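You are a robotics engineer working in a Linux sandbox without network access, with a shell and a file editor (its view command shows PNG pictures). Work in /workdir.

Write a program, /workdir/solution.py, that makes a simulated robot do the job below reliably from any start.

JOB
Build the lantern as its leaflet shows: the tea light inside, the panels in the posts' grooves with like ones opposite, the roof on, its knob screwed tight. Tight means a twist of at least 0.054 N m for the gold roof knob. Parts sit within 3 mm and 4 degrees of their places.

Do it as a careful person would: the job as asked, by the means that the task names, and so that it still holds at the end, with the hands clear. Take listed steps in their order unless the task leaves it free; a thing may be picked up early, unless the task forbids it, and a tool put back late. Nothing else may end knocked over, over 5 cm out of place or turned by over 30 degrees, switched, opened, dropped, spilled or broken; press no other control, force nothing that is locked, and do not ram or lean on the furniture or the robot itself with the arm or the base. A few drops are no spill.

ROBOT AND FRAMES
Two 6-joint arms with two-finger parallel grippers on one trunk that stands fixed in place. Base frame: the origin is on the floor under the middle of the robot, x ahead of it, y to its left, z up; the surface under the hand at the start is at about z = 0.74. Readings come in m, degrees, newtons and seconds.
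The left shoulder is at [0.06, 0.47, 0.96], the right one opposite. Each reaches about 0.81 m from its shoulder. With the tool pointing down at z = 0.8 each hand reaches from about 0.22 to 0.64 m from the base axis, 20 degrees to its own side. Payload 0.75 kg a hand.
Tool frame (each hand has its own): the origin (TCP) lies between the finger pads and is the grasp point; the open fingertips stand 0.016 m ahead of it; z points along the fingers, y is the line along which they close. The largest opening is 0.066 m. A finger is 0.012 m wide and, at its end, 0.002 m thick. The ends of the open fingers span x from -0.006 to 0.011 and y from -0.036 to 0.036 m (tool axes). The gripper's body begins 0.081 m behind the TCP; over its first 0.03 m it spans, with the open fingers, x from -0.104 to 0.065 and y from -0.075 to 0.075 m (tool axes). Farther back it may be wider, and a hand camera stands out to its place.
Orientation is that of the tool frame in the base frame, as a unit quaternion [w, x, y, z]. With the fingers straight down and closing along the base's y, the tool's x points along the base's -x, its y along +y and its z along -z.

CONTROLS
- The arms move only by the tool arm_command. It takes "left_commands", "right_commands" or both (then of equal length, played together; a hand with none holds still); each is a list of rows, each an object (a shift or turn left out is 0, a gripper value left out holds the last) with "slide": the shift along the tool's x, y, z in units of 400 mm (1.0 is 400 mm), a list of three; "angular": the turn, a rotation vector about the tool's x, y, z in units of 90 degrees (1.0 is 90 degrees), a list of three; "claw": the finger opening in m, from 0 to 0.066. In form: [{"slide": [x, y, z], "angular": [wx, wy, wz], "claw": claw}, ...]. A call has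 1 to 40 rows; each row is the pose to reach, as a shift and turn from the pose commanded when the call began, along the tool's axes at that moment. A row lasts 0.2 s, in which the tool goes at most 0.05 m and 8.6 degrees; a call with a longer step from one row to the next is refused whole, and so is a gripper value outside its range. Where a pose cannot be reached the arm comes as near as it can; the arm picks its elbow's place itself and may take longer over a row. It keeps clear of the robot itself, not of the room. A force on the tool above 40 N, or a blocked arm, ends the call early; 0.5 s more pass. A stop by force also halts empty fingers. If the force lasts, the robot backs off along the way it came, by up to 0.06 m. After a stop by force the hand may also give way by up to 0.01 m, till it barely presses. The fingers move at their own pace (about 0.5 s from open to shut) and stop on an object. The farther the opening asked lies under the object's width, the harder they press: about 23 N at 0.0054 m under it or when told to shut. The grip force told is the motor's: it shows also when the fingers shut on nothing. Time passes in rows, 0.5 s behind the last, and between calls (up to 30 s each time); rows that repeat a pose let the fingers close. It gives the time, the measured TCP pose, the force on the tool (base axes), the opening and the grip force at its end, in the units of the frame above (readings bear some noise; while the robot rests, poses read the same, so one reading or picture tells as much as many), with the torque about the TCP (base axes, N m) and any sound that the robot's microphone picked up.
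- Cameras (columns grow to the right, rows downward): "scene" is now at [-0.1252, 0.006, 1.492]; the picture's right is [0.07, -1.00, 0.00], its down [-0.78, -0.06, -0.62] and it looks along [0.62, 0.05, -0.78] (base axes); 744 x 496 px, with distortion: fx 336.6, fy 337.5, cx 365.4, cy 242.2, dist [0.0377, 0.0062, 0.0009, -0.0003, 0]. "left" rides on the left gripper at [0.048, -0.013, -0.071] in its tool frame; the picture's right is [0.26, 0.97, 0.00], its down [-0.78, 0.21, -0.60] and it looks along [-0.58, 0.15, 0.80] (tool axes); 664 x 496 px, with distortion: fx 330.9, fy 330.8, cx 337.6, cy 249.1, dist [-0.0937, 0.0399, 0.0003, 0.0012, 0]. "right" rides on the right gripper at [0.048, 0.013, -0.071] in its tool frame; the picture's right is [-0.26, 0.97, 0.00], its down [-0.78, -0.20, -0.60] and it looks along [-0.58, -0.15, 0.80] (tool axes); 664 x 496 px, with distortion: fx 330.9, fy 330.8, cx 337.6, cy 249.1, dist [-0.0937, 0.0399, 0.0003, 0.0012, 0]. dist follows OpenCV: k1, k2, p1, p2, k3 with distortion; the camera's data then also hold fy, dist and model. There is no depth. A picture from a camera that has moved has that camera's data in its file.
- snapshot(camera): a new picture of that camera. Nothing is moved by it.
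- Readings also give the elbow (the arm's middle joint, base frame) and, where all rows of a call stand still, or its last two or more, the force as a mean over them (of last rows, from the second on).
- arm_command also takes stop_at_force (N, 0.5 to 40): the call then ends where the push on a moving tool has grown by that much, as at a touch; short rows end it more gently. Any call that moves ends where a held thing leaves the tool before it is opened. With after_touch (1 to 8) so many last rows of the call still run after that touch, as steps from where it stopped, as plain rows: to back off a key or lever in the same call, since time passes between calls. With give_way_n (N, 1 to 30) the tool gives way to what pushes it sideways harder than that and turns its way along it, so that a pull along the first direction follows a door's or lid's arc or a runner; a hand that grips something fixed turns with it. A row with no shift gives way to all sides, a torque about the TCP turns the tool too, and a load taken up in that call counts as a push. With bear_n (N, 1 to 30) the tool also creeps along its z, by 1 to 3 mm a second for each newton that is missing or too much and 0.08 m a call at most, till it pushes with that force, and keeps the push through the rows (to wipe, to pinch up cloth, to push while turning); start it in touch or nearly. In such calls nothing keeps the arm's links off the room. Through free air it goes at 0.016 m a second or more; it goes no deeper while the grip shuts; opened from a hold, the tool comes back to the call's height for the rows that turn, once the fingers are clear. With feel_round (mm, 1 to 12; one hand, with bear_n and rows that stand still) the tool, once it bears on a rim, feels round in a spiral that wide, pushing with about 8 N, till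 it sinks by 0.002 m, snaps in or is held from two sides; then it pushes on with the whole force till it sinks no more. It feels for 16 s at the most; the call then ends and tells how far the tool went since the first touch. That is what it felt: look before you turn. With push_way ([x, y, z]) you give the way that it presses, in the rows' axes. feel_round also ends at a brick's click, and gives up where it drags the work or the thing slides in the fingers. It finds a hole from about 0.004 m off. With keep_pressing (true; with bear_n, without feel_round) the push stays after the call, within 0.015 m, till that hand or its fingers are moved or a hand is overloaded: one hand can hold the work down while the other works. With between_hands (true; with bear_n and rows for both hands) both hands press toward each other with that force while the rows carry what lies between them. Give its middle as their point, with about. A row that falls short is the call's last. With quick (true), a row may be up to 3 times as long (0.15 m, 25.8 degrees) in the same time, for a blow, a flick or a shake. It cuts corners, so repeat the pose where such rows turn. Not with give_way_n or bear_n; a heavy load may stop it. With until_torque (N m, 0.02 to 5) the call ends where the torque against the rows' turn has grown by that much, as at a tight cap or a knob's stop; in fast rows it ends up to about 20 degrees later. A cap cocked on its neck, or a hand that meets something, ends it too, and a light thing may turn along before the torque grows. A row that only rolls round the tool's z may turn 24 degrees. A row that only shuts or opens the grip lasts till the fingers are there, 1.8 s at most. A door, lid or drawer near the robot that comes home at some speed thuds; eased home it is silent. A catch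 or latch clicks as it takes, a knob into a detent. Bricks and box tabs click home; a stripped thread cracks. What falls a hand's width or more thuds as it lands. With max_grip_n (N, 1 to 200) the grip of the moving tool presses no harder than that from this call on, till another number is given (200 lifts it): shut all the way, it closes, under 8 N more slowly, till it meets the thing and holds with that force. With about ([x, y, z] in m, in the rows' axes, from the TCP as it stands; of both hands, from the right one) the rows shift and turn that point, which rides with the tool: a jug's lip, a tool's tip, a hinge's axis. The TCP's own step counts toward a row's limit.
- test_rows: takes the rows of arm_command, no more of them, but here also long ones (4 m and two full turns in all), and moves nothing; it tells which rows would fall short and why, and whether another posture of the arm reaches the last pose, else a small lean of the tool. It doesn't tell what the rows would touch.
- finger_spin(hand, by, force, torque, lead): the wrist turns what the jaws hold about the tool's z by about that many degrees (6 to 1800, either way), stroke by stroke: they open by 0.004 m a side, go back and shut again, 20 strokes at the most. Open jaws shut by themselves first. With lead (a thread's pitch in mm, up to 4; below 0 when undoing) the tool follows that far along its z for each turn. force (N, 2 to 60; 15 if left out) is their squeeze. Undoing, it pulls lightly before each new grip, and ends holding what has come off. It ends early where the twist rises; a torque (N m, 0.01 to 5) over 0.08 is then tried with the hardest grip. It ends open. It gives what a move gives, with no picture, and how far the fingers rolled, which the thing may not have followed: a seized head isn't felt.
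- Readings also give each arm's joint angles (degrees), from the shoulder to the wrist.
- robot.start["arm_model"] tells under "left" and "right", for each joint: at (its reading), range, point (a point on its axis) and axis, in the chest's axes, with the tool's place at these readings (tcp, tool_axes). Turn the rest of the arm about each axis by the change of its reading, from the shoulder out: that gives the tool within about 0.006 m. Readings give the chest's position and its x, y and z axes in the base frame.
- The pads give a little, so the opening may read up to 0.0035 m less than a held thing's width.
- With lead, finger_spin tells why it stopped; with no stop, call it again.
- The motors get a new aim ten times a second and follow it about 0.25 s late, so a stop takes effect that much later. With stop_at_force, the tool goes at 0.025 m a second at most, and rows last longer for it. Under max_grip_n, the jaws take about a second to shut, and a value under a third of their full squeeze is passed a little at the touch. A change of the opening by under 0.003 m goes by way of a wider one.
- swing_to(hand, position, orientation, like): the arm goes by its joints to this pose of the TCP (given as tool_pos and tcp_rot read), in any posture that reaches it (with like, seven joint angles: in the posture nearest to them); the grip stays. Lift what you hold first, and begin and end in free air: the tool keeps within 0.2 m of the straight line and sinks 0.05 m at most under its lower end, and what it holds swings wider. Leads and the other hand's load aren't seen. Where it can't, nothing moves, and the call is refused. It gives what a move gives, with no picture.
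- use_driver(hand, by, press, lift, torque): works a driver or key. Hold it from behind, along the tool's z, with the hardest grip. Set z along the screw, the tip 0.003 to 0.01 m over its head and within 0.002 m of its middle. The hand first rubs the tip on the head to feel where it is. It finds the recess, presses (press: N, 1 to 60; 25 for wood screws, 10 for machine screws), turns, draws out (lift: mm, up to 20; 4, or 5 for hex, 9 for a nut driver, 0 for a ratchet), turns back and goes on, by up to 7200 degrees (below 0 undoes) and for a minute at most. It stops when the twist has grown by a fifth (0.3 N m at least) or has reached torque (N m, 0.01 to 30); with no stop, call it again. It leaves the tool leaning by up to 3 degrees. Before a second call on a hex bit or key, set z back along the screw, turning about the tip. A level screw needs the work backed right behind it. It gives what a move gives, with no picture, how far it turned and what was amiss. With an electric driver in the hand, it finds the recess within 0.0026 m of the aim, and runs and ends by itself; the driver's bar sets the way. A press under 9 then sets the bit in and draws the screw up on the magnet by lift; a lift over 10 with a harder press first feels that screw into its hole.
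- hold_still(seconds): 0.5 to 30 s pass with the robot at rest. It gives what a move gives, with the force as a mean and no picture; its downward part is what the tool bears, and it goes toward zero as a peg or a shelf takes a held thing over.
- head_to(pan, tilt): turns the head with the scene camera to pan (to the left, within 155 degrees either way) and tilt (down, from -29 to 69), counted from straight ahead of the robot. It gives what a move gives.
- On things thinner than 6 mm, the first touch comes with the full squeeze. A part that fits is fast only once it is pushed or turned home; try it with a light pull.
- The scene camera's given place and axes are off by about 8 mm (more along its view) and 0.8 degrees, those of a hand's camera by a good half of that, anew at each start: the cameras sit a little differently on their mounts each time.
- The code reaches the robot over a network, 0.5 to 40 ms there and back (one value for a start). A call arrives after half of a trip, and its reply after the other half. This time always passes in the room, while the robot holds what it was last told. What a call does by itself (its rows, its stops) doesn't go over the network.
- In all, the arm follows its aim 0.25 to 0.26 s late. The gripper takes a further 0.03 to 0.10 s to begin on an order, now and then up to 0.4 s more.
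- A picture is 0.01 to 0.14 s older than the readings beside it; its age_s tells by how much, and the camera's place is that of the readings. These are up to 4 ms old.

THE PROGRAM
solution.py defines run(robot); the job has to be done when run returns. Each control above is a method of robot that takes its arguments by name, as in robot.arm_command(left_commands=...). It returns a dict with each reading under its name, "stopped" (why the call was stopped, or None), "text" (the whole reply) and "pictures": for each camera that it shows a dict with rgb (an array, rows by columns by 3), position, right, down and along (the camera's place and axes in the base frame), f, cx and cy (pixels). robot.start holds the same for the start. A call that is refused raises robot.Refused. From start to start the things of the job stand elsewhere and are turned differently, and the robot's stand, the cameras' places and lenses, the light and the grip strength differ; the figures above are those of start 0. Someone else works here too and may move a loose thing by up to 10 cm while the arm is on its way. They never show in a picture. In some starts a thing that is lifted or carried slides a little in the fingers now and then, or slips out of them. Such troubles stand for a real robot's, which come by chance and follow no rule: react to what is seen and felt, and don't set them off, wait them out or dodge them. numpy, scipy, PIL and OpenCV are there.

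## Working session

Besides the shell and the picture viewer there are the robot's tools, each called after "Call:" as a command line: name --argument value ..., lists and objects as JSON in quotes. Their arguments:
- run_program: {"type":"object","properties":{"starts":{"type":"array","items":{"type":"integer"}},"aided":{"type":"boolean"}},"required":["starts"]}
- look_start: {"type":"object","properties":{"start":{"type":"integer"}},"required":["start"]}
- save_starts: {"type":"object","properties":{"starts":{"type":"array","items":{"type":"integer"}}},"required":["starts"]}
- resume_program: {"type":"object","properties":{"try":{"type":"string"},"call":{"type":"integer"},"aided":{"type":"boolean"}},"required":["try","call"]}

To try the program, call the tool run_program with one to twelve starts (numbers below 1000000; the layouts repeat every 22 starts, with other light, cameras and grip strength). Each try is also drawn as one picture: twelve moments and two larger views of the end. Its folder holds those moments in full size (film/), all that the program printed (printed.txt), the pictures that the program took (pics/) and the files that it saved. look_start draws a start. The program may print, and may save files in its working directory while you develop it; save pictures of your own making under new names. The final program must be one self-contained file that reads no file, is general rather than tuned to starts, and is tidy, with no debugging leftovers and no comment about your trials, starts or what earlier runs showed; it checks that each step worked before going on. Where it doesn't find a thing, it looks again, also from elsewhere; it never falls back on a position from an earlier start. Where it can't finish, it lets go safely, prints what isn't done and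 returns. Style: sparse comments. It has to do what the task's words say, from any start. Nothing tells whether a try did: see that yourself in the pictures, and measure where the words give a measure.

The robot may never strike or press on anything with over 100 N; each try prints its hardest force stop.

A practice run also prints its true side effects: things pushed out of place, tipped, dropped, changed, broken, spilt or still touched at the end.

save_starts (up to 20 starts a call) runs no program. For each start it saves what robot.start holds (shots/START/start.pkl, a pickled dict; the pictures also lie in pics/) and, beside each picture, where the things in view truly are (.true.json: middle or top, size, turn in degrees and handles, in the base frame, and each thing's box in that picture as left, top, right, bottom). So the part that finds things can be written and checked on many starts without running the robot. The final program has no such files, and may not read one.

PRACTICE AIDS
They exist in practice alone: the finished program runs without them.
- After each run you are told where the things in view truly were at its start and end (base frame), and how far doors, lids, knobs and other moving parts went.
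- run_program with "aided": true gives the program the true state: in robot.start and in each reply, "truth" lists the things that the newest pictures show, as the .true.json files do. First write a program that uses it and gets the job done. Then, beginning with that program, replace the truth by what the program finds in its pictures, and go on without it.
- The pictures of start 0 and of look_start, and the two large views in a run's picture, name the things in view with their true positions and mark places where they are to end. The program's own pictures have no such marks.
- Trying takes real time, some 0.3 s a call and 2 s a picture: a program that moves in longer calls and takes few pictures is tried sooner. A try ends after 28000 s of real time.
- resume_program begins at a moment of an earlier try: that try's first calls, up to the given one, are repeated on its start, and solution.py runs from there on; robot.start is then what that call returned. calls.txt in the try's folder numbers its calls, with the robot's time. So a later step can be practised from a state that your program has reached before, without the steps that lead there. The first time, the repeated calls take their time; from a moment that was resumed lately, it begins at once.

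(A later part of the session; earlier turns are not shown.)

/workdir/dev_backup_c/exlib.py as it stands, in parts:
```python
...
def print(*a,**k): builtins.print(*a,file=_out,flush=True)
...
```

Call:
run_program --starts '[222,223,224,225,226,227,228,229,230,231,232,233]' --aided true

```text
start 222: the program ran to its end; ended at 679 s after 457 calls; force stops 0; side effects: none; picture: runs/048_start222/film.png
truly, at the start (base frame, m): battery tea light middle [0.607, 0.207, 0.771], turned 91.0 degrees; grooved corner post middle [0.36, -0.175, 0.809], turned 0.0 degrees; grooved corner post middle [0.36, -0.225, 0.809], turned 0.0 degrees; grooved corner post middle [0.36, -0.275, 0.809], turned 90.0 degrees; grooved corner post middle [0.36, -0.325, 0.809], turned -90.0 degrees; white snowflake panel middle [0.549, 0.12, 0.8], turned -90.0 degrees; red star panel middle [0.509, -0.3, 0.8], turned -90.0 degrees; white snowflake panel middle [0.549, -0.18, 0.8], turned -90.0 degrees; red star panel middle [0.509, 0.24, 0.8], turned -90.0 degrees; lantern roof middle [0.378, 0.288, 0.781], turned -132.0 degrees; gold roof knob middle [0.372, 0.123, 0.767], turned -35.0 degrees; red mailer front wall middle [0.324, 0.66, 0.741], turned to 0.0 degrees (shut 90.0, open 0.0); red mailer middle [0.41, 0.66, 0.741], turned -90.0 degrees; red mailer left front ear middle [0.325, 0.775, 0.741], turned to -0.0 degrees (shut 90.0, open 0.0); red mailer left outer wall middle [0.41, 0.783, 0.741], turned to -0.0 degrees (shut 90.0, open 0.0); red mailer left wall top middle [0.41, 0.816, 0.741], turned to 0.0 degrees (shut 90.0, open 0.0)
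truly, at the end (base frame, m): grooved corner post middle [0.435, -0.091, 0.813], turned 180.0 degrees; grooved corner post middle [0.436, -0.007, 0.813], turned 89.0 degrees; grooved corner post middle [0.52, -0.007, 0.813], turned -1.0 degrees; white snowflake panel middle [0.435, -0.049, 0.818], turned -91.0 degrees; red star panel middle [0.478, -0.007, 0.818], turned 179.0 degrees; lantern roof middle [0.478, -0.049, 0.892], turned -180.0 degrees; gold roof knob middle [0.478, -0.049, 0.93], turned -154.0 degrees; red mailer right front ear middle [0.325, 0.545, 0.741], turned to -0.0 degrees (shut 90.0, open 0.0); red mailer front wall middle [0.324, 0.66, 0.741], turned to 0.0 degrees (shut 90.0, open 0.0); red mailer right outer wall middle [0.41, 0.537, 0.741], turned to -0.0 degrees (shut 90.0, open 0.0); red mailer right wall top middle [0.41, 0.504, 0.741], turned to 0.0 degrees (shut 90.0, open 0.0); red mailer right inner wall middle [0.41, 0.472, 0.741], turned to 0.0 degrees (shut 90.0, open 0.0); red mailer middle [0.41, 0.66, 0.741], turned -90.0 degrees; red mailer right back ear middle [0.495, 0.545, 0.741], turned to 0.0 degrees (shut 90.0, open 0.0); red mailer left front ear middle [0.325, 0.775, 0.741], turned to -0.0 degrees (shut 90.0, open 0.0); red mailer back wall middle [0.496, 0.66, 0.741], turned to -0.0 degrees (shut 90.0, open 0.0)
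truly, parts that move: red mailer front wall turns from 90 (shut) to 0 (open) degrees: 0 at the start, 0 to 0 on the way, 0 at the end; red mailer left front ear turns from 90 (shut) to 0 (open) degrees: -0 at the start, -0 to -0 on the way, -0 at the end; red mailer left outer wall turns from 90 (shut) to 0 (open) degrees: -0 at the start, -0 to -0 on the way, -0 at the end; red mailer left wall top turns from 90 (shut) to 0 (open) degrees: 0 at the start, 0 to 0 on the way, 0 at the end; red mailer right front ear turns from 90 (shut) to 0 (open) degrees: -0 at the start, -0 to -0 on the way, -0 at the end; red mailer right outer wall turns from 90 (shut) to 0 (open) degrees: -0 at the start, -0 to -0 on the way, -0 at the end; red mailer right wall top turns from 90 (shut) to 0 (open) degrees: 0 at the start, 0 to 0 on the way, 0 at the end; red mailer right inner wall turns from 90 (shut) to 0 (open) degrees: 0 at the start, 0 to 0 on the way, 0 at the end
The lantern is built.

start 223: the program ran to its end; ended at 737 s after 505 calls; force stops 0; side effects: none; picture: runs/048_start223/film.png
truly, at the start (base frame, m): battery tea light middle [0.31, 0.047, 0.771], turned -52.0 degrees; grooved corner post middle [0.36, -0.175, 0.809], turned 0.0 degrees; grooved corner post middle [0.36, -0.225, 0.809], turned 0.0 degrees; grooved corner post middle [0.36, -0.275, 0.809], turned 90.0 degrees; grooved corner post middle [0.36, -0.325, 0.809], turned -90.0 degrees; white snowflake panel middle [0.549, 0.12, 0.8], turned -90.0 degrees; red star panel middle [0.509, -0.3, 0.8], turned -90.0 degrees; white snowflake panel middle [0.549, -0.18, 0.8], turned -90.0 degrees; red star panel middle [0.509, 0.24, 0.8], turned -90.0 degrees;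 lantern roof middle [0.404, 0.248, 0.781], turned 79.0 degrees; gold roof knob middle [0.614, -0.083, 0.767], turned -60.0 degrees; blue project board middle [0.45, -0.03, 0.754], turned -90.0 degrees; lantern base middle [0.49, -0.03, 0.761], turned -90.0 degrees; address label middle [0.576, 0.41, 0.815], turned -90.0 degrees; lantern leaflet middle [0.775, -0.012, 0.873], turned -93.0 degrees
truly, at the end (base frame, m): grooved corner post middle [0.437, -0.093, 0.813], turned -180.0 degrees; grooved corner post middle [0.437, -0.009, 0.813], turned 89.0 degrees; grooved corner post middle [0.521, -0.009, 0.813], turned 0.0 degrees; white snowflake panel middle [0.437, -0.052, 0.818], turned -90.0 degrees; red star panel middle [0.48, -0.009, 0.818], turned 180.0 degrees; lantern roof middle [0.479, -0.051, 0.892], turned 1.0 degrees; gold roof knob middle [0.479, -0.051, 0.93], turned 150.0 degrees; red mailer right front ear middle [0.325, 0.545, 0.741], turned to -0.0 degrees (shut 90.0, open 0.0); red mailer front wall middle [0.324, 0.66, 0.741], turned to 0.0 degrees (shut 90.0, open 0.0); red mailer right outer wall middle [0.41, 0.537, 0.741], turned to -0.0 degrees (shut 90.0, open 0.0); red mailer right wall top middle [0.41, 0.504, 0.741], turned to 0.0 degrees (shut 90.0, open 0.0); red mailer right inner wall middle [0.41, 0.472, 0.741], turned to 0.0 degrees (shut 90.0, open 0.0); red mailer middle [0.41, 0.66, 0.741], turned -90.0 degrees; red mailer right back ear middle [0.495, 0.545, 0.741], turned to 0.0 degrees (shut 90.0, open 0.0); red mailer left front ear middle [0.325, 0.775, 0.741], turned to -0.0 degrees (shut 90.0, open 0.0); red mailer back wall middle [0.496, 0.66, 0.741], turned to -0.0 degrees (shut 90.0, open 0.0)
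truly, parts that move: red mailer right front ear turns from 90 (shut) to 0 (open) degrees: -0 at the start, -0 to -0 on the way, -0 at the end; red mailer front wall turns from 90 (shut) to 0 (open) degrees: 0 at the start, 0 to 0 on the way, 0 at the end; red mailer right outer wall turns from 90 (shut) to 0 (open) degrees: -0 at the start, -0 to -0 on the way, -0 at the end; red mailer right wall top turns from 90 (shut) to 0 (open) degrees: 0 at the start, 0 to 0 on the way, 0 at the end; red mailer right inner wall turns from 90 (shut) to 0 (open) degrees: 0 at the start, 0 to 0 on the way, 0 at the end; red mailer right back ear turns from 90 (shut) to 0 (open) degrees: 0 at the start, 0 to 0 on the way, 0 at the end; red mailer left front ear turns from 90 (shut) to 0 (open) degrees: -0 at the start, -0 to -0 on the way, -0 at the end; red mailer back wall turns from 90 (shut) to 0 (open) degrees: -0 at the start, -0 to -0 on the way, -0 at the end
Trying again: the panel is not in its place
Trying again: the panel is not in its place
Trying again: the panel is not in its place
The lantern is built.

start 224: the program ran to its end; ended at 784 s after 580 calls; force stops 0; side effects: none; picture: runs/048_start224/film.png
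truly, at the start (base frame, m): battery tea light middle [0.37, -0.118, 0.765], turned 124.0 degrees; grooved corner post middle [0.46, -0.125, 0.809], turned 0.0 degrees; grooved corner post middle [0.46, -0.175, 0.809], turned 0.0 degrees; grooved corner post middle [0.46, -0.225, 0.809], turned 90.0 degrees; grooved corner post middle [0.46, -0.275, 0.809], turned -90.0 degrees; white snowflake panel middle [0.649, 0.17, 0.8], turned -90.0 degrees; red star panel middle [0.609, -0.25, 0.8], turned -90.0 degrees; white snowflake panel middle [0.649, -0.13, 0.8], turned -90.0 degrees; red star panel middle [0.609, 0.29, 0.8], turned -90.0 degrees; lantern roof middle [0.514, 0.341, 0.781], turned 93.0 degrees; gold roof knob middle [0.649, -0.22, 0.767], turned -120.0 degrees; blue project board middle [0.55, 0.02, 0.754], turned -90.0 degrees; lantern base middle [0.59, 0.02, 0.761], turned -90.0 degrees
truly, at the end (base frame, m): grooved corner post middle [0.538, -0.048, 0.813], turned 180.0 degrees; grooved corner post middle [0.538, 0.036, 0.813], turned 91.0 degrees; grooved corner post middle [0.622, 0.036, 0.813], turned 1.0 degrees; white snowflake panel middle [0.538, -0.007, 0.818], turned -90.0 degrees; red star panel middle [0.581, 0.036, 0.818], turned -180.0 degrees; lantern roof middle [0.58, -0.006, 0.892], turned 1.0 degrees; gold roof knob middle [0.58, -0.006, 0.93], turned -25.0 degrees; red mailer right front ear middle [0.425, 0.595, 0.741], turned to -0.0 degrees (shut 90.0, open 0.0); red mailer front wall middle [0.424, 0.71, 0.741], turned to 0.0 degrees (shut 90.0, open 0.0); red mailer right wall top middle [0.51, 0.554, 0.741], turned to 0.0 degrees (shut 90.0, open 0.0); red mailer right outer wall middle [0.51, 0.587, 0.741],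 turned to -0.0 degrees (shut 90.0, open 0.0); red mailer right inner wall middle [0.51, 0.522, 0.741], turned to 0.0 degrees (shut 90.0, open 0.0); red mailer middle [0.51, 0.71, 0.741], turned -90.0 degrees; red mailer left front ear middle [0.425, 0.825, 0.741], turned to -0.0 degrees (shut 90.0, open 0.0); red mailer right back ear middle [0.595, 0.595, 0.741], turned to 0.0 degrees (shut 90.0, open 0.0); red mailer back wall middle [0.596, 0.71, 0.741], turned to -0.0 degrees (shut 90.0, open 0.0)
truly, parts that move: red mailer right front ear turns from 90 (shut) to 0 (open) degrees: -0 at the start, -0 to -0 on the way, -0 at the end; red mailer front wall turns from 90 (shut) to 0 (open) degrees: 0 at the start, 0 to 0 on the way, 0 at the end; red mailer right wall top turns from 90 (shut) to 0 (open) degrees: 0 at the start, 0 to 0 on the way, 0 at the end; red mailer right outer wall turns from 90 (shut) to 0 (open) degrees: -0 at the start, -0 to -0 on the way, -0 at the end; red mailer right inner wall turns from 90 (shut) to 0 (open) degrees: 0 at the start, 0 to 0 on the way, 0 at the end; red mailer right back ear turns from 90 (shut) to 0 (open) degrees: 0 at the start, 0 to 0 on the way, 0 at the end; red mailer left front ear turns from 90 (shut) to 0 (open) degrees: -0 at the start, -0 to -0 on the way, -0 at the end; red mailer back wall turns from 90 (shut) to 0 (open) degrees: -0 at the start, -0 to -0 on the way, -0 at the end
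Trying again: the panel is not in its place
The lantern is built.

start 225: the program ran to its end; ended at 701 s after 467 calls; force stops 0; side effects: none; picture: runs/048_start225/film.png
truly, at the start (base frame, m): battery tea light middle [0.445, 0.147, 0.771], turned 145.0 degrees; grooved corner post middle [0.36, -0.175, 0.809], turned 0.0 degrees; grooved corner post middle [0.36, -0.225, 0.809], turned 0.0 degrees; grooved corner post middle [0.36, -0.275, 0.809], turned 90.0 degrees; grooved corner post middle [0.36, -0.325, 0.809], turned -90.0 degrees; white snowflake panel middle [0.549, 0.12, 0.8], turned -90.0 degrees; red star panel middle [0.509, -0.3, 0.8], turned -90.0 degrees; white snowflake panel middle [0.549, -0.18, 0.8], turned -90.0 degrees; red star panel middle [0.509, 0.24, 0.8], turned -90.0 degrees; lantern roof middle [0.378, 0.293, 0.781], turned -40.0 degrees; gold roof knob middle [0.441, -0.144, 0.767], turned -36.0 degrees; blue project board middle [0.45, -0.03, 0.754], turned -90.0 degrees; lantern base middle [0.49, -0.03, 0.761], turned -90.0 degrees; address label middle [0.575, 0.41, 0.815], turned -90.0 degrees; lantern leaflet middle [0.741, -0.129, 0.873], turned -93.0 degrees
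truly, at the end (base frame, m): grooved corner post middle [0.44, -0.087, 0.813], turned -180.0 degrees; grooved corner post middle [0.44, -0.003, 0.813], turned 91.0 degrees; grooved corner post middle [0.524, -0.003, 0.813], turned 1.0 degrees; white snowflake panel middle [0.44, -0.046, 0.818], turned -90.0 degrees; red star panel middle [0.483, -0.003, 0.818], turned 180.0 degrees; lantern roof middle [0.482, -0.045, 0.892], turned -89.0 degrees; gold roof knob middle [0.482, -0.045, 0.93], turned 161.0 degrees; red mailer right front ear middle [0.325, 0.545, 0.741], turned to -0.0 degrees (shut 90.0, open 0.0); red mailer front wall middle [0.324, 0.66, 0.741], turned to 0.0 degrees (shut 90.0, open 0.0); red mailer right outer wall middle [0.41, 0.537, 0.741], turned to -0.0 degrees (shut 90.0, open 0.0); red mailer right wall top middle [0.41, 0.504, 0.741], turned to 0.0 degrees (shut 90.0, open 0.0); red mailer right inner wall middle [0.41, 0.472, 0.741], turned to 0.0 degrees (shut 90.0, open 0.0); red mailer middle [0.41, 0.66, 0.741], turned -90.0 degrees; red mailer right back ear middle [0.494, 0.545, 0.741], turned to 0.0 degrees (shut 90.0, open 0.0); red mailer left front ear middle [0.325, 0.775, 0.741], turned to -0.0 degrees (shut 90.0, open 0.0); red mailer back wall middle [0.496, 0.66, 0.741], turned to -0.0 degrees (shut 90.0, open 0.0)
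truly, parts that move: red mailer right front ear turns from 90 (shut) to 0 (open) degrees: -0 at the start, -0 to -0 on the way, -0 at the end; red mailer front wall turns from 90 (shut) to 0 (open) degrees: 0 at the start, 0 to 0 on the way, 0 at the end; red mailer right outer wall turns from 90 (shut) to 0 (open) degrees: -0 at the start, -0 to -0 on the way, -0 at the end; red mailer right wall top turns from 90 (shut) to 0 (open) degrees: 0 at the start, 0 to 0 on the way, 0 at the end; red mailer right inner wall turns from 90 (shut) to 0 (open) degrees: 0 at the start, 0 to 0 on the way, 0 at the end; red mailer right back ear turns from 90 (shut) to 0 (open) degrees: 0 at the start, 0 to 0 on the way, 0 at the end; red mailer left front ear turns from 90 (shut) to 0 (open) degrees: -0 at the start, -0 to -0 on the way, -0 at the end; red mailer back wall turns from 90 (shut) to 0 (open) degrees: -0 at the start, -0 to -0 on the way, -0 at the end
Trying again: the panel is not in its place
The lantern is built.

start 226: the program ran to its end; ended at 759 s after 532 calls; force stops 0; side effects: none; picture: runs/048_start226/film.png
truly, at the start (base frame, m): battery tea light middle [0.319, 0.194, 0.765], turned 52.0 degrees; grooved corner post middle [0.41, -0.175, 0.809], turned 0.0 degrees; grooved corner post middle [0.41, -0.225, 0.809], turned 0.0 degrees; grooved corner post middle [0.41, -0.275, 0.809], turned 90.0 degrees; grooved corner post middle [0.41, -0.325, 0.809], turned -90.0 degrees; white snowflake panel middle [0.599, 0.12, 0.8], turned -90.0 degrees; red star panel middle [0.559, -0.3, 0.8], turned -90.0 degrees; white snowflake panel middle [0.599, -0.18, 0.8], turned -90.0 degrees; red star panel middle [0.559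, 0.24, 0.8], turned -90.0 degrees; lantern roof middle [0.465, 0.229, 0.781], turned 114.0 degrees; gold roof knob middle [0.369, 0.125, 0.767], turned -68.0 degrees; blue project board middle [0.5, -0.03, 0.754], turned -90.0 degrees; lantern base middle [0.54, -0.03, 0.761], turned -90.0 degrees
truly, at the end (base frame, m): grooved corner post middle [0.489, -0.091, 0.813], turned -180.0 degrees; grooved corner post middle [0.49, -0.007, 0.813], turned 90.0 degrees; grooved corner post middle [0.574, -0.008, 0.813], turned 0.0 degrees; white snowflake panel middle [0.489, -0.05, 0.818], turned -90.0 degrees; red star panel middle [0.532, -0.007, 0.818], turned 179.0 degrees; lantern roof middle [0.532, -0.049, 0.892], turned 91.0 degrees; gold roof knob middle [0.532, -0.049, 0.93], turned 48.0 degrees; red mailer right front ear middle [0.375, 0.545, 0.741], turned to -0.0 degrees (shut 90.0, open 0.0); red mailer front wall middle [0.374, 0.66, 0.741], turned to 0.0 degrees (shut 90.0, open 0.0); red mailer right outer wall middle [0.46, 0.537, 0.741], turned to -0.0 degrees (shut 90.0, open 0.0); red mailer right wall top middle [0.46, 0.504, 0.741], turned to 0.0 degrees (shut 90.0, open 0.0); red mailer middle [0.46, 0.66, 0.741], turned -90.0 degrees; red mailer right inner wall middle [0.46, 0.472, 0.741], turned to 0.0 degrees (shut 90.0, open 0.0); red mailer left front ear middle [0.375, 0.775, 0.741], turned to -0.0 degrees (shut 90.0, open 0.0); red mailer right back ear middle [0.545, 0.545, 0.741], turned to 0.0 degrees (shut 90.0, open 0.0); red mailer back wall middle [0.546, 0.66, 0.741], turned to -0.0 degrees (shut 90.0, open 0.0)
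truly, parts that move: red mailer right front ear turns from 90 (shut) to 0 (open) degrees: -0 at the start, -0 to -0 on the way, -0 at the end; red mailer front wall turns from 90 (shut) to 0 (open) degrees: 0 at the start, 0 to 0 on the way, 0 at the end; red mailer right outer wall turns from 90 (shut) to 0 (open) degrees: -0 at the start, -0 to -0 on the way, -0 at the end; red mailer right wall top turns from 90 (shut) to 0 (open) degrees: 0 at the start, 0 to 0 on the way, 0 at the end; red mailer right inner wall turns from 90 (shut) to 0 (open) degrees: 0 at the start, 0 to 0 on the way, 0 at the end; red mailer right back ear turns from 90 (shut) to 0 (open) degrees: 0 at the start, 0 to 0 on the way, 0 at the end; red mailer left front ear turns from 90 (shut) to 0 (open) degrees: -0 at the start, -0 to -0 on the way, -0 at the end; red mailer back wall turns from 90 (shut) to 0 (open) degrees: -0 at the start, -0 to -0 on the way, -0 at the end
The lantern is built.

start 227: the program ran to its end; ended at 771 s after 569 calls; force stops 0; side effects: none; picture: runs/048_start227/film.png
truly, at the start (base frame, m): battery tea light middle [0.463, 0.179, 0.771], turned 41.0 degrees; grooved corner post middle [0.36, -0.075, 0.809], turned 0.0 degrees; grooved corner post middle [0.36, -0.125, 0.809], turned 0.0 degrees; grooved corner post middle [0.36, -0.175, 0.809], turned 90.0 degrees; grooved corner post middle [0.36, -0.225, 0.809], turned -90.0 degrees; white snowflake panel middle [0.549, 0.22, 0.8], turned -90.0 degrees; red star panel middle [0.509, -0.2, 0.8], turned -90.0 degrees; white snowflake panel middle [0.549, -0.08, 0.8], turned -90.0 degrees; red star panel middle [0.509, 0.34, 0.8], turned -90.0 degrees; lantern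 roof middle [0.336, 0.37, 0.781], turned 54.0 degrees; gold roof knob middle [0.603, 0.165, 0.767], turned 135.0 degrees; blue project board middle [0.45, 0.07, 0.754], turned -90.0 degrees; lantern base middle [0.49, 0.07, 0.761], turned -90.0 degrees
truly, at the end (base frame, m): grooved corner post middle [0.439, 0.012, 0.813], turned 180.0 degrees; grooved corner post middle [0.44, 0.096, 0.813], turned 90.0 degrees; grooved corner post middle [0.524, 0.095, 0.813], turned 0.0 degrees; white snowflake panel middle [0.439, 0.053, 0.818], turned -91.0 degrees; red star panel middle [0.482, 0.096, 0.818], turned 179.0 degrees; lantern roof middle [0.481, 0.053, 0.892], turned 0.0 degrees; gold roof knob middle [0.481, 0.053, 0.93], turned 107.0 degrees; red mailer right front ear middle [0.325, 0.645, 0.741], turned to -0.0 degrees (shut 90.0, open 0.0); red mailer right inner wall middle [0.41, 0.572, 0.741], turned to 0.0 degrees (shut 90.0, open 0.0); red mailer right wall top middle [0.41, 0.604, 0.741], turned to 0.0 degrees (shut 90.0, open 0.0); red mailer right outer wall middle [0.41, 0.637, 0.741], turned to -0.0 degrees (shut 90.0, open 0.0); red mailer front wall middle [0.324, 0.76, 0.741], turned to 0.0 degrees (shut 90.0, open 0.0); address label middle [0.576, 0.51, 0.815], turned -90.0 degrees; red mailer right back ear middle [0.495, 0.645, 0.741], turned to 0.0 degrees (shut 90.0, open 0.0); red mailer middle [0.41, 0.76, 0.741], turned -90.0 degrees; red mailer back wall middle [0.496, 0.76, 0.741], turned to -0.0 degrees (shut 90.0, open 0.0)
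truly, parts that move: red mailer right front ear turns from 90 (shut) to 0 (open) degrees: -0 at the start, -0 to -0 on the way, -0 at the end; red mailer right inner wall turns from 90 (shut) to 0 (open) degrees: 0 at the start, 0 to 0 on the way, 0 at the end; red mailer right wall top turns from 90 (shut) to 0 (open) degrees: 0 at the start, 0 to 0 on the way, 0 at the end; red mailer right outer wall turns from 90 (shut) to 0 (open) degrees: -0 at the start, -0 to -0 on the way, -0 at the end; red mailer front wall turns from 90 (shut) to 0 (open) degrees: 0 at the start, 0 to 0 on the way, 0 at the end; red mailer right back ear turns from 90 (shut) to 0 (open) degrees: 0 at the start, 0 to 0 on the way, 0 at the end; red mailer back wall turns from 90 (shut) to 0 (open) degrees: -0 at the start, -0 to -0 on the way, -0 at the end
The lantern is built.

start 228: the program ran to its end; ended at 753 s after 548 calls; force stops 0; side effects: none; picture: runs/048_start228/film.png
truly, at the start (base frame, m): battery tea light middle [0.318, -0.082, 0.765], turned -173.0 degrees; grooved corner post middle [0.41, -0.125, 0.809], turned 0.0 degrees; grooved corner post middle [0.41, -0.175, 0.809], turned 0.0 degrees; grooved corner post middle [0.41, -0.225, 0.809], turned 90.0 degrees; grooved corner post middle [0.41, -0.275, 0.809], turned -90.0 degrees; white snowflake panel middle [0.599, 0.17, 0.8], turned -90.0 degrees; red star panel middle [0.559, -0.25, 0.8], turned -90.0 degrees; white snowflake panel middle [0.599, -0.13, 0.8], turned -90.0 degrees; red star panel middle [0.559, 0.29, 0.8], turned -90.0 degrees; lantern roof middle [0.391, 0.241, 0.781], turned 175.0 degrees; gold roof knob middle [0.506, 0.137, 0.767], turned 137.0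 degrees; red mailer front wall middle [0.374, 0.71, 0.741], turned to 0.0 degrees (shut 90.0, open 0.0); red mailer right front ear middle [0.375, 0.595, 0.741], turned to -0.0 degrees (shut 90.0, open 0.0); red mailer middle [0.46, 0.71, 0.741], turned -90.0 degrees; red mailer left front ear middle [0.375, 0.825, 0.741], turned to -0.0 degrees (shut 90.0, open 0.0); red mailer right outer wall middle [0.46, 0.587, 0.741], turned to -0.0 degrees (shut 90.0, open 0.0)
truly, at the end (base frame, m): grooved corner post middle [0.489, -0.042, 0.813], turned -180.0 degrees; grooved corner post middle [0.49, 0.042, 0.813], turned 90.0 degrees; grooved corner post middle [0.574, 0.042, 0.813], turned 1.0 degrees; white snowflake panel middle [0.489, -0.001, 0.818], turned -90.0 degrees; red star panel middle [0.532, 0.042, 0.818], turned 180.0 degrees; lantern roof middle [0.531, 0.0, 0.892], turned -179.0 degrees; gold roof knob middle [0.531, 0.0, 0.93], turned 122.0 degrees; red mailer right front ear middle [0.375, 0.595, 0.741], turned to -0.0 degrees (shut 90.0, open 0.0); red mailer right wall top middle [0.46, 0.554, 0.741], turned to 0.0 degrees (shut 90.0, open 0.0); red mailer right inner wall middle [0.46, 0.522, 0.741], turned to 0.0 degrees (shut 90.0, open 0.0); red mailer right outer wall middle [0.46, 0.587, 0.741], turned to -0.0 degrees (shut 90.0, open 0.0); red mailer front wall middle [0.374, 0.71, 0.741], turned to 0.0 degrees (shut 90.0, open 0.0); red mailer middle [0.46, 0.71, 0.741], turned -90.0 degrees; red mailer right back ear middle [0.544, 0.595, 0.741], turned to 0.0 degrees (shut 90.0, open 0.0); red mailer left front ear middle [0.375, 0.825, 0.741], turned to -0.0 degrees (shut 90.0, open 0.0); address label middle [0.625, 0.46, 0.815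], turned -90.0 degrees
truly, parts that move: red mailer front wall turns from 90 (shut) to 0 (open) degrees: 0 at the start, 0 to 0 on the way, 0 at the end; red mailer right front ear turns from 90 (shut) to 0 (open) degrees: -0 at the start, -0 to -0 on the way, -0 at the end; red mailer left front ear turns from 90 (shut) to 0 (open) degrees: -0 at the start, -0 to -0 on the way, -0 at the end; red mailer right outer wall turns from 90 (shut) to 0 (open) degrees: -0 at the start, -0 to -0 on the way, -0 at the end; red mailer right wall top turns from 90 (shut) to 0 (open) degrees: 0 at the start, 0 to 0 on the way, 0 at the end; red mailer right inner wall turns from 90 (shut) to 0 (open) degrees: 0 at the start, 0 to 0 on the way, 0 at the end; red mailer right back ear turns from 90 (shut) to 0 (open) degrees: 0 at the start, 0 to 0 on the way, 0 at the end
The lantern is built.

start 229: the program ran to its end; ended at 761 s after 551 calls; force stops 0; side effects: none; picture: runs/048_start229/film.png
truly, at the start (base frame, m): battery tea light middle [0.388, 0.087, 0.771], turned -37.0 degrees; grooved corner post middle [0.36, -0.075, 0.809], turned 0.0 degrees; grooved corner post middle [0.36, -0.125, 0.809], turned 0.0 degrees; grooved corner post middle [0.36, -0.175, 0.809], turned 90.0 degrees; grooved corner post middle [0.36, -0.225, 0.809], turned -90.0 degrees; white snowflake panel middle [0.549, 0.22, 0.8], turned -90.0 degrees; red star panel middle [0.509, -0.2, 0.8], turned -90.0 degrees; white snowflake panel middle [0.549, -0.08, 0.8], turned -90.0 degrees; red star panel middle [0.509, 0.34, 0.8], turned -90.0 degrees; lantern roof middle [0.33, 0.327, 0.781], turned -77.0 degrees; gold roof knob middle [0.436, -0.133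, 0.767], turned -48.0 degrees; blue project board middle [0.45, 0.07, 0.754], turned -90.0 degrees; lantern base middle [0.49, 0.07, 0.761], turned -90.0 degrees
truly, at the end (base frame, m): grooved corner post middle [0.44, 0.011, 0.813], turned 179.0 degrees; grooved corner post middle [0.44, 0.095, 0.813], turned 89.0 degrees; grooved corner post middle [0.525, 0.094, 0.813], turned -1.0 degrees; white snowflake panel middle [0.44, 0.052, 0.818], turned -91.0 degrees; red star panel middle [0.483, 0.095, 0.818], turned 179.0 degrees; lantern roof middle [0.482, 0.053, 0.892], turned -180.0 degrees; gold roof knob middle [0.482, 0.053, 0.93], turned -105.0 degrees; red mailer right front ear middle [0.325, 0.645, 0.741], turned to -0.0 degrees (shut 90.0, open 0.0); red mailer right inner wall middle [0.41, 0.572, 0.741], turned to 0.0 degrees (shut 90.0, open 0.0); red mailer right wall top middle [0.41, 0.604, 0.741], turned to 0.0 degrees (shut 90.0, open 0.0); red mailer right outer wall middle [0.41, 0.637, 0.741], turned to -0.0 degrees (shut 90.0, open 0.0); red mailer front wall middle [0.324, 0.76, 0.741], turned to 0.0 degrees (shut 90.0, open 0.0); address label middle [0.576, 0.51, 0.815], turned -90.0 degrees; red mailer right back ear middle [0.495, 0.645, 0.741], turned to 0.0 degrees (shut 90.0, open 0.0); red mailer middle [0.41, 0.76, 0.741], turned -90.0 degrees; red mailer back wall middle [0.496, 0.76, 0.741], turned to -0.0 degrees (shut 90.0, open 0.0)
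truly, parts that move: red mailer right front ear turns from 90 (shut) to 0 (open) degrees: -0 at the start, -0 to -0 on the way, -0 at the end; red mailer right inner wall turns from 90 (shut) to 0 (open) degrees: 0 at the start, 0 to 0 on the way, 0 at the end; red mailer right wall top turns from 90 (shut) to 0 (open) degrees: 0 at the start, 0 to 0 on the way, 0 at the end; red mailer right outer wall turns from 90 (shut) to 0 (open) degrees: -0 at the start, -0 to -0 on the way, -0 at the end; red mailer front wall turns from 90 (shut) to 0 (open) degrees: 0 at the start, 0 to 0 on the way, 0 at the end; red mailer right back ear turns from 90 (shut) to 0 (open) degrees: 0 at the start, 0 to 0 on the way, 0 at the end; red mailer back wall turns from 90 (shut) to 0 (open) degrees: -0 at the start, -0 to -0 on the way, -0 at the end
Trying again: the panel is not in its place
Trying again: the panel is not in its place
Trying again: the panel is not in its place
The lantern is built.

start 230: the program ran to its end; ended at 827 s after 592 calls; force stops 1, the hardest at 40 N; side effects: none; picture: runs/048_start230/film.png
truly, at the start (base frame, m): battery tea light middle [0.674, 0.309, 0.771], turned -52.0 degrees; grooved corner post middle [0.46, -0.175, 0.809], turned 0.0 degrees; grooved corner post middle [0.46, -0.225, 0.809], turned 0.0 degrees; grooved corner post middle [0.46, -0.275, 0.809], turned 90.0 degrees; grooved corner post middle [0.46, -0.325, 0.809], turned -90.0 degrees; white snowflake panel middle [0.649, 0.12, 0.8], turned -90.0 degrees; red star panel middle [0.609, -0.3, 0.8], turned -90.0 degrees; white snowflake panel middle [0.649, -0.18, 0.8], turned -90.0 degrees; red star panel middle [0.609, 0.24,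 0.8], turned -90.0 degrees; lantern roof middle [0.529, 0.199, 0.781], turned -168.0 degrees; gold roof knob middle [0.364, -0.003, 0.755], turned -175.0 degrees; blue project board middle [0.55, -0.03, 0.754], turned -90.0 degrees; lantern base middle [0.59, -0.03, 0.761], turned -90.0 degrees
truly, at the end (base frame, m): grooved corner post middle [0.538, -0.089, 0.813], turned -179.0 degrees; grooved corner post middle [0.538, -0.005, 0.813], turned 91.0 degrees; grooved corner post middle [0.622, -0.005, 0.813], turned 1.0 degrees; white snowflake panel middle [0.538, -0.047, 0.818], turned -90.0 degrees; red star panel middle [0.58, -0.005, 0.818], turned 180.0 degrees; lantern roof middle [0.58, -0.047, 0.892], turned -179.0 degrees; gold roof knob middle [0.58, -0.047, 0.93], turned 160.0 degrees; red mailer right front ear middle [0.425, 0.545, 0.741], turned to -0.0 degrees (shut 90.0, open 0.0); red mailer front wall middle [0.424, 0.66, 0.741], turned to 0.0 degrees (shut 90.0, open 0.0); red mailer right outer wall middle [0.51, 0.537, 0.741], turned to -0.0 degrees (shut 90.0, open 0.0); red mailer right wall top middle [0.51, 0.504, 0.741], turned to 0.0 degrees (shut 90.0, open 0.0); red mailer right inner wall middle [0.51, 0.472, 0.741], turned to 0.0 degrees (shut 90.0, open 0.0); red mailer middle [0.51, 0.66, 0.741], turned -90.0 degrees; red mailer left front ear middle [0.425, 0.775, 0.741], turned to -0.0 degrees (shut 90.0, open 0.0); red mailer right back ear middle [0.595, 0.545, 0.741], turned to 0.0 degrees (shut 90.0, open 0.0); red mailer left outer wall middle [0.51, 0.783, 0.741], turned to -0.0 degrees (shut 90.0, open 0.0)
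truly, parts that move: red mailer right front ear turns from 90 (shut) to 0 (open) degrees: -0 at the start, -0 to -0 on the way, -0 at the end; red mailer front wall turns from 90 (shut) to 0 (open) degrees: 0 at the start, 0 to 0 on the way, 0 at the end; red mailer right outer wall turns from 90 (shut) to 0 (open) degrees: -0 at the start, -0 to -0 on the way, -0 at the end; red mailer right wall top turns from 90 (shut) to 0 (open) degrees: 0 at the start, 0 to 0 on the way, 0 at the end; red mailer right inner wall turns from 90 (shut) to 0 (open) degrees: 0 at the start, 0 to 0 on the way, 0 at the end; red mailer right back ear turns from 90 (shut) to 0 (open) degrees: 0 at the start, 0 to 0 on the way, 0 at the end; red mailer left front ear turns from 90 (shut) to 0 (open) degrees: -0 at the start, -0 to -0 on the way, -0 at the end; red mailer left outer wall turns from 90 (shut) to 0 (open) degrees: -0 at the start, -0 to -0 on the way, -0 at the end
Sliding the board: a move ended early: stopped in row 12 (right hand): the force on the tool passed its limit at 40 N (the readings are from after the stop); the commanded pose is now the measured one
The lantern is built.

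start 231: the program ran to its end; ended at 705 s after 499 calls; force stops 0; side effects: none; picture: runs/048_start231/film.png
truly, at the start (base frame, m): battery tea light middle [0.407, 0.133, 0.771], turned -171.0 degrees; grooved corner post middle [0.31, -0.125, 0.809], turned 0.0 degrees; grooved corner post middle [0.31, -0.175, 0.809], turned 0.0 degrees; grooved corner post middle [0.31, -0.225, 0.809], turned 90.0 degrees; grooved corner post middle [0.31, -0.275, 0.809], turned -90.0 degrees; white snowflake panel middle [0.499, 0.17, 0.8], turned -90.0 degrees; red star panel middle [0.459, -0.25, 0.8], turned -90.0 degrees; white snowflake panel middle [0.499, -0.13, 0.8], turned -90.0 degrees; red star panel middle [0.459, 0.29, 0.8], turned -90.0 degrees; lantern roof middle [0.354, 0.272, 0.781], turned 34.0 degrees; gold roof knob middle [0.423, -0.179, 0.767], turned 21.0 degrees; lantern base middle [0.44, 0.02, 0.761], turned -90.0 degrees; blue project board middle [0.4, 0.02, 0.754], turned -90.0 degrees; lantern leaflet middle [0.704, 0.088, 0.873], turned -90.0 degrees
truly, at the end (base frame, m): grooved corner post middle [0.385, -0.035, 0.813], turned -180.0 degrees; grooved corner post middle [0.385, 0.05, 0.813], turned 89.0 degrees; grooved corner post middle [0.469, 0.049, 0.813], turned -1.0 degrees; white snowflake panel middle [0.385, 0.007, 0.818], turned -90.0 degrees; red star panel middle [0.428, 0.049, 0.818], turned 180.0 degrees; lantern roof middle [0.428, 0.008, 0.892], turned 0.0 degrees; gold roof knob middle [0.428, 0.008, 0.93], turned 98.0 degrees; red mailer right front ear middle [0.275, 0.595, 0.741], turned to -0.0 degrees (shut 90.0, open 0.0); red mailer right wall top middle [0.36, 0.554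, 0.741], turned to 0.0 degrees (shut 90.0, open 0.0); red mailer right outer wall middle [0.36, 0.587, 0.741], turned to -0.0 degrees (shut 90.0, open 0.0); red mailer right inner wall middle [0.36, 0.522, 0.741], turned to 0.0 degrees (shut 90.0, open 0.0); red mailer front wall middle [0.274, 0.71, 0.741], turned to 0.0 degrees (shut 90.0, open 0.0); red mailer right back ear middle [0.445, 0.595, 0.741], turned to 0.0 degrees (shut 90.0, open 0.0); red mailer middle [0.36, 0.71, 0.741], turned -90.0 degrees; address label middle [0.526, 0.46, 0.815], turned -90.0 degrees; red mailer back wall middle [0.446, 0.71, 0.741], turned to -0.0 degrees (shut 90.0, open 0.0)
truly, parts that move: red mailer right front ear turns from 90 (shut) to 0 (open) degrees: -0 at the start, -0 to -0 on the way, -0 at the end; red mailer right wall top turns from 90 (shut) to 0 (open) degrees: 0 at the start, 0 to 0 on the way, 0 at the end; red mailer right outer wall turns from 90 (shut) to 0 (open) degrees: -0 at the start, -0 to -0 on the way, -0 at the end; red mailer right inner wall turns from 90 (shut) to 0 (open) degrees: 0 at the start, 0 to 0 on the way, 0 at the end; red mailer front wall turns from 90 (shut) to 0 (open) degrees: 0 at the start, 0 to 0 on the way, 0 at the end; red mailer right back ear turns from 90 (shut) to 0 (open) degrees: 0 at the start, 0 to 0 on the way, 0 at the end; red mailer back wall turns from 90 (shut) to 0 (open) degrees: -0 at the start, -0 to -0 on the way, -0 at the end
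The lantern is built.

start 232: the program ran to its end; ended at 669 s after 452 calls; force stops 0; side effects: none; picture: runs/048_start232/film.png
truly, at the start (base frame, m): battery tea light middle [0.537, -0.238, 0.771], turned -143.0 degrees; grooved corner post middle [0.41, -0.275, 0.809], turned 0.0 degrees; grooved corner post middle [0.41, -0.325, 0.809], turned 0.0 degrees; grooved corner post middle [0.41, -0.375, 0.809], turned 90.0 degrees; grooved corner post middle [0.41, -0.425, 0.809], turned -90.0 degrees; white snowflake panel middle [0.599, 0.02, 0.8], turned -90.0 degrees; red star panel middle [0.559, -0.4, 0.8], turned -90.0 degrees; white snowflake panel middle [0.599, -0.28, 0.8], turned -90.0 degrees; red star panel middle [0.559, 0.14, 0.8], turned -90.0 degrees; lantern roof middle [0.377, -0.115, 0.781], turned 141.0 degrees; gold roof knob middle [0.347, -0.25, 0.767], turned 151.0 degrees; blue project board middle [0.5, -0.13, 0.754], turned -90.0 degrees; lantern base middle [0.54, -0.13, 0.761], turned -90.0 degrees
truly, at the end (base frame, m): grooved corner post middle [0.489, -0.185, 0.813], turned -179.0 degrees; grooved corner post middle [0.489, -0.101, 0.813], turned 91.0 degrees; grooved corner post middle [0.573, -0.101, 0.813], turned 1.0 degrees; white snowflake panel middle [0.489, -0.143, 0.818], turned -90.0 degrees; red star panel middle [0.531, -0.1, 0.818], turned 180.0 degrees; lantern roof middle [0.531, -0.143, 0.892], turned 1.0 degrees; gold roof knob middle [0.531, -0.143, 0.93], turned -110.0 degrees; red mailer front wall middle [0.374, 0.56, 0.741], turned to 0.0 degrees (shut 90.0, open 0.0); red mailer left front ear middle [0.375, 0.675, 0.741], turned to -0.0 degrees (shut 90.0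, open 0.0); red mailer right front ear middle [0.375, 0.445, 0.741], turned to -0.0 degrees (shut 90.0, open 0.0); red mailer middle [0.46, 0.56, 0.741], turned -90.0 degrees; red mailer left outer wall middle [0.46, 0.683, 0.741], turned to -0.0 degrees (shut 90.0, open 0.0); red mailer right outer wall middle [0.46, 0.437, 0.741], turned to -0.0 degrees (shut 90.0, open 0.0); red mailer left wall top middle [0.46, 0.716, 0.741], turned to 0.0 degrees (shut 90.0, open 0.0); red mailer right wall top middle [0.46, 0.404, 0.741], turned to 0.0 degrees (shut 90.0, open 0.0); red mailer left inner wall middle [0.46, 0.748, 0.741], turned to 0.0 degrees (shut 90.0, open 0.0)
truly, parts that move: red mailer front wall turns from 90 (shut) to 0 (open) degrees: 0 at the start, 0 to 0 on the way, 0 at the end; red mailer right front ear turns from 90 (shut) to 0 (open) degrees: -0 at the start, -0 to -0 on the way, -0 at the end; red mailer left front ear turns from 90 (shut) to 0 (open) degrees: -0 at the start, -0 to -0 on the way, -0 at the end; red mailer right outer wall turns from 90 (shut) to 0 (open) degrees: -0 at the start, -0 to -0 on the way, -0 at the end; red mailer right inner wall turns from 90 (shut) to 0 (open) degrees: 0 at the start, 0 to 0 on the way, 0 at the end; red mailer right wall top turns from 90 (shut) to 0 (open) degrees: 0 at the start, 0 to 0 on the way, 0 at the end; red mailer left outer wall turns from 90 (shut) to 0 (open) degrees: -0 at the start, -0 to -0 on the way, -0 at the end; red mailer right back ear turns from 90 (shut) to 0 (open) degrees: 0 at the start, 0 to 0 on the way, 0 at the end
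The lantern is built.

start 233: the program ran to its end; ended at 710 s after 502 calls; force stops 0; side effects: none; picture: runs/048_start233/film.png
truly, at the start (base frame, m): battery tea light middle [0.452, 0.144, 0.771], turned 34.0 degrees; grooved corner post middle [0.41, -0.225, 0.809], turned 0.0 degrees; grooved corner post middle [0.41, -0.275, 0.809], turned 0.0 degrees; grooved corner post middle [0.41, -0.325, 0.809], turned 90.0 degrees; grooved corner post middle [0.41, -0.375, 0.809], turned -90.0 degrees; white snowflake panel middle [0.599, 0.07, 0.8], turned -90.0 degrees; red star panel middle [0.559, -0.35, 0.8], turned -90.0 degrees; white snowflake panel middle [0.599, -0.23, 0.8], turned -90.0 degrees; red star panel middle [0.559, 0.19, 0.8], turned -90.0 degrees; lantern roof middle [0.432, 0.262, 0.781], turned -28.0 degrees; gold roof knob middle [0.482, -0.203, 0.767], turned 159.0 degrees; blue project board middle [0.5, -0.08, 0.754], turned -90.0 degrees; lantern base middle [0.54, -0.08, 0.761], turned -90.0 degrees
truly, at the end (base frame, m): grooved corner post middle [0.49, -0.138, 0.813], turned -180.0 degrees; grooved corner post middle [0.491, -0.054, 0.813], turned 90.0 degrees; grooved corner post middle [0.575, -0.055, 0.813], turned 0.0 degrees; white snowflake panel middle [0.49, -0.097, 0.818], turned -91.0 degrees; red star panel middle [0.533, -0.054, 0.818], turned 179.0 degrees; lantern roof middle [0.532, -0.097, 0.892], turned -90.0 degrees; gold roof knob middle [0.532, -0.097, 0.93], turned 80.0 degrees; red mailer front wall middle [0.374, 0.61, 0.741], turned to 0.0 degrees (shut 90.0, open 0.0); red mailer right front ear middle [0.375, 0.495, 0.741], turned to -0.0 degrees (shut 90.0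, open 0.0); red mailer middle [0.46, 0.61, 0.741], turned -90.0 degrees; red mailer left front ear middle [0.375, 0.725, 0.741], turned to -0.0 degrees (shut 90.0, open 0.0); red mailer right outer wall middle [0.46, 0.487, 0.741], turned to -0.0 degrees (shut 90.0, open 0.0); red mailer right wall top middle [0.46, 0.454, 0.741], turned to 0.0 degrees (shut 90.0, open 0.0); red mailer right inner wall middle [0.46, 0.422, 0.741], turned to 0.0 degrees (shut 90.0, open 0.0); red mailer left outer wall middle [0.46, 0.733, 0.741], turned to -0.0 degrees (shut 90.0, open 0.0); red mailer back wall middle [0.546, 0.61, 0.741], turned to -0.0 degrees (shut 90.0, open 0.0)
truly, parts that move: red mailer front wall turns from 90 (shut) to 0 (open) degrees: 0 at the start, 0 to 0 on the way, 0 at the end; red mailer right front ear turns from 90 (shut) to 0 (open) degrees: -0 at the start, -0 to -0 on the way, -0 at the end; red mailer right outer wall turns from 90 (shut) to 0 (open) degrees: -0 at the start, -0 to -0 on the way, -0 at the end; red mailer left front ear turns from 90 (shut) to 0 (open) degrees: -0 at the start, -0 to -0 on the way, -0 at the end; red mailer right inner wall turns from 90 (shut) to 0 (open) degrees: 0 at the start, 0 to 0 on the way, 0 at the end; red mailer right wall top turns from 90 (shut) to 0 (open) degrees: 0 at the start, 0 to 0 on the way, 0 at the end; red mailer right back ear turns from 90 (shut) to 0 (open) degrees: 0 at the start, 0 to 0 on the way, 0 at the end; red mailer left outer wall turns from 90 (shut) to 0 (open) degrees: -0 at the start, -0 to -0 on the way, -0 at the end
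The lantern is built.
```

```bash
cd /workdir/runs; for r in 223 224 225 229; do echo == $r; grep -A9 -E "^check panel" 048_start$r/out.txt | grep -E "^check|TROUBLE|^found" | cut -c1-130; done; echo; grep -h "^check panel" 04[0136]*/out.txt 048*/out.txt | python3 -c "
import sys,re,numpy as np
A=np.array([[float(x) for x in re.findall(r'-?\d+\.?\d*',l)] for l in sys.stdin]); print(len(A)); print(np.quantile(A,[0,.02,.1,.5,.9,.98,1],axis=0).round(2))"; grep -n -B22 -m1 "HEAR.*force on" 048_start230/out.txt | grep -v -E "look|  pic" | cut -c1-190
```

```text
== 223
check panel [ 0.02  0.62  0.34 -0.66 -0.13  5.26] 0.899 78.695
TROUBLE the panel is not in its place
found panel [-0.44 -0.18 17.88  0.23  1.17] 0.971
check panel [-0.03  0.39 -0.1  -0.48 -0.05  5.38] 0.92 75.391
TROUBLE the panel is not in its place
found panel [81.95 -0.28 17.72 -0.08  0.32] 0.934
check panel [-0.17  0.02 -0.09  0.   -0.27  2.75] 0.972 100.381
check panel [ 0.24  0.17  0.12  0.06 -1.02  5.42] 0.903 77.925
TROUBLE the panel is not in its place
found panel [ 39.65  42.43  17.94 -89.9    0.79] 0.765
== 224
check panel [ 0.02 -0.27  0.13 -0.07 -0.    0.16] 0.998 44.0
check panel [ 0.06  0.15 -0.   -0.   -0.    4.07] 0.992 70.0
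TROUBLE the panel is not in its place
found panel [83.48  0.64 18.26  0.35  0.99] 0.971
check panel [ 0.23  0.02 -0.17  0.   -0.06 -0.11] 1.0 40.0
check panel [ 0.17  0.03 -0.28  0.   -0.05 -0.08] 1.0 45.0
== 225
check panel [ 0.12  0.55  0.46 -0.93 -0.    0.74] 0.978 68.0
check panel [ 0.01  0.33  0.07  0.09  0.   -0.18] 1.0 44.0
check panel [-0.07 -0.01 -0.11 -0.   -0.32 -0.29] 0.889 75.864
check panel [ 0.67  0.02 -0.44  0.   -0.14  3.47] 0.987 78.0
TROUBLE the panel is not in its place
found panel [ 39.83  42.72  18.06 -89.74   0.89] 0.803
== 229
check panel [-0.03  0.72 -0.27 -0.4   0.08  5.87] 0.895 115.32
TROUBLE the panel is not in its place
found panel [-2.55 -0.18 19.86  0.07  1.62] 0.884
check panel [-0.01  0.06  0.   -0.05 -0.    6.23] 0.947 90.0
TROUBLE the panel is not in its place
found panel [81.56 -0.35 19.5  -0.15  1.15] 0.923
check panel [-0.37 -0.02 -0.2   0.   -0.26  2.67] 0.855 115.114
check panel [ 0.27 -0.08  0.03  0.   -0.02  5.19] 0.995 80.0
TROUBLE the panel is not in its place
found panel [ 39.8   42.96  17.42 -89.91   0.86] 0.783

171
[[-3.7000e-01 -2.8000e-01 -5.3000e-01 -1.1300e+00 -1.0200e+00 -5.8000e-01
   8.2000e-01  3.9000e+01]
 [-3.1000e-01 -2.3000e-01 -3.9000e-01 -7.1000e-01 -6.0000e-01 -2.3000e-01
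   8.6000e-01  4.0000e+01]
 [-1.7000e-01 -1.3000e-01 -2.4000e-01 -6.0000e-02 -1.1000e-01 -1.7000e-01
   9.3000e-01  4.2000e+01]
 [ 3.0000e-02  1.0000e-02  3.0000e-02  0.0000e+00  0.0000e+00  0.0000e+00
   1.0000e+00  4.5000e+01]
 [ 2.7000e-01  4.2000e-01  3.9000e-01  9.0000e-02  5.0000e-02  2.6800e+00
   1.0000e+00  1.0099e+02]
 [ 4.4000e-01  6.8000e-01  5.7000e-01  3.2000e-01  9.0000e-02  5.4000e+00
   1.0000e+00  1.2287e+02]
 [ 6.7000e-01  8.8000e-01  7.5000e-01  3.8000e-01  4.0000e-01  6.2300e+00
   1.0000e+00  1.3314e+02]]
664-  spun 1 [ 0.65  0.59 -1.47] -101.283 23.4
667-    TRUE post(-42 -41 z5 y179 t0) post(-41 42 z5 y89 t0) post(43 42 z5 y-1 t0) panel(42 -1 z18 y-90 t0) panel(-1 -42 z18 y0 t0) roof(0 -1 z111 y179 t0) knob(0 -1 z162 y158 t0) 
668-below [-0.07  0.01 -0.11 -0.3   0.03  0.01] 0.925 267.994
669-stroke 50.453 [ 0.32  0.26 -1.44] 0.883 [-0.17 -0.25 -1.27 -0.02  0.14  0.04]
670-  HEAR 755.1 stopped in row 3 (right hand): the torque grew by the amount asked; the commanded pose is now the measured one ['stopped in row 3 (right hand): the torque grew by the amount
671-  wrung [0.08, -0.16, -0.04] -116.781 [-3. -1. -1.] 33.4
672-  spun 2 [-0.03  0.32 -1.83] -116.943 23.6
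675-    TRUE light(1 1 z12 y158 t0) post(-42 -42 z5 y181 t0) post(-41 42 z5 y91 t0) post(43 42 z5 y1 t0) post(42 -42 z5 y-89 t0) panel(42 -1 z18 y-89 t0) panel(1 -42 z18 y0 t0) panel(-42 -0 
676-below [ 0.08  0.06  1.95  0.29 -0.28 -0.1 ] 0.913 275.974
677-stroke 50.565 [ 0.56  0.19 -2.17] 0.876 [-0.08 -0.19  0.68  0.27 -0.15 -0.06]
678-=== state knob11 call 552 t 759.2
683-at hold [ 0.01  0.14  0.23 -0.76  0.75  0.1 ]
684-at hold [-0.47 -0.74 -0.05  3.61 -2.91  3.65]
685-  push [1.3  0.31 1.79] [-5.  6. -1.] 19.1 [ 0.05  0.32 -0.02] [ -2. -12.  -4.] 19.1
686:  HEAR 778.7 stopped in row 12 (right hand): the force on the tool passed its limit at 40 N (the readings are from after the stop); the commanded pose is now the measured one ['stops so 
```

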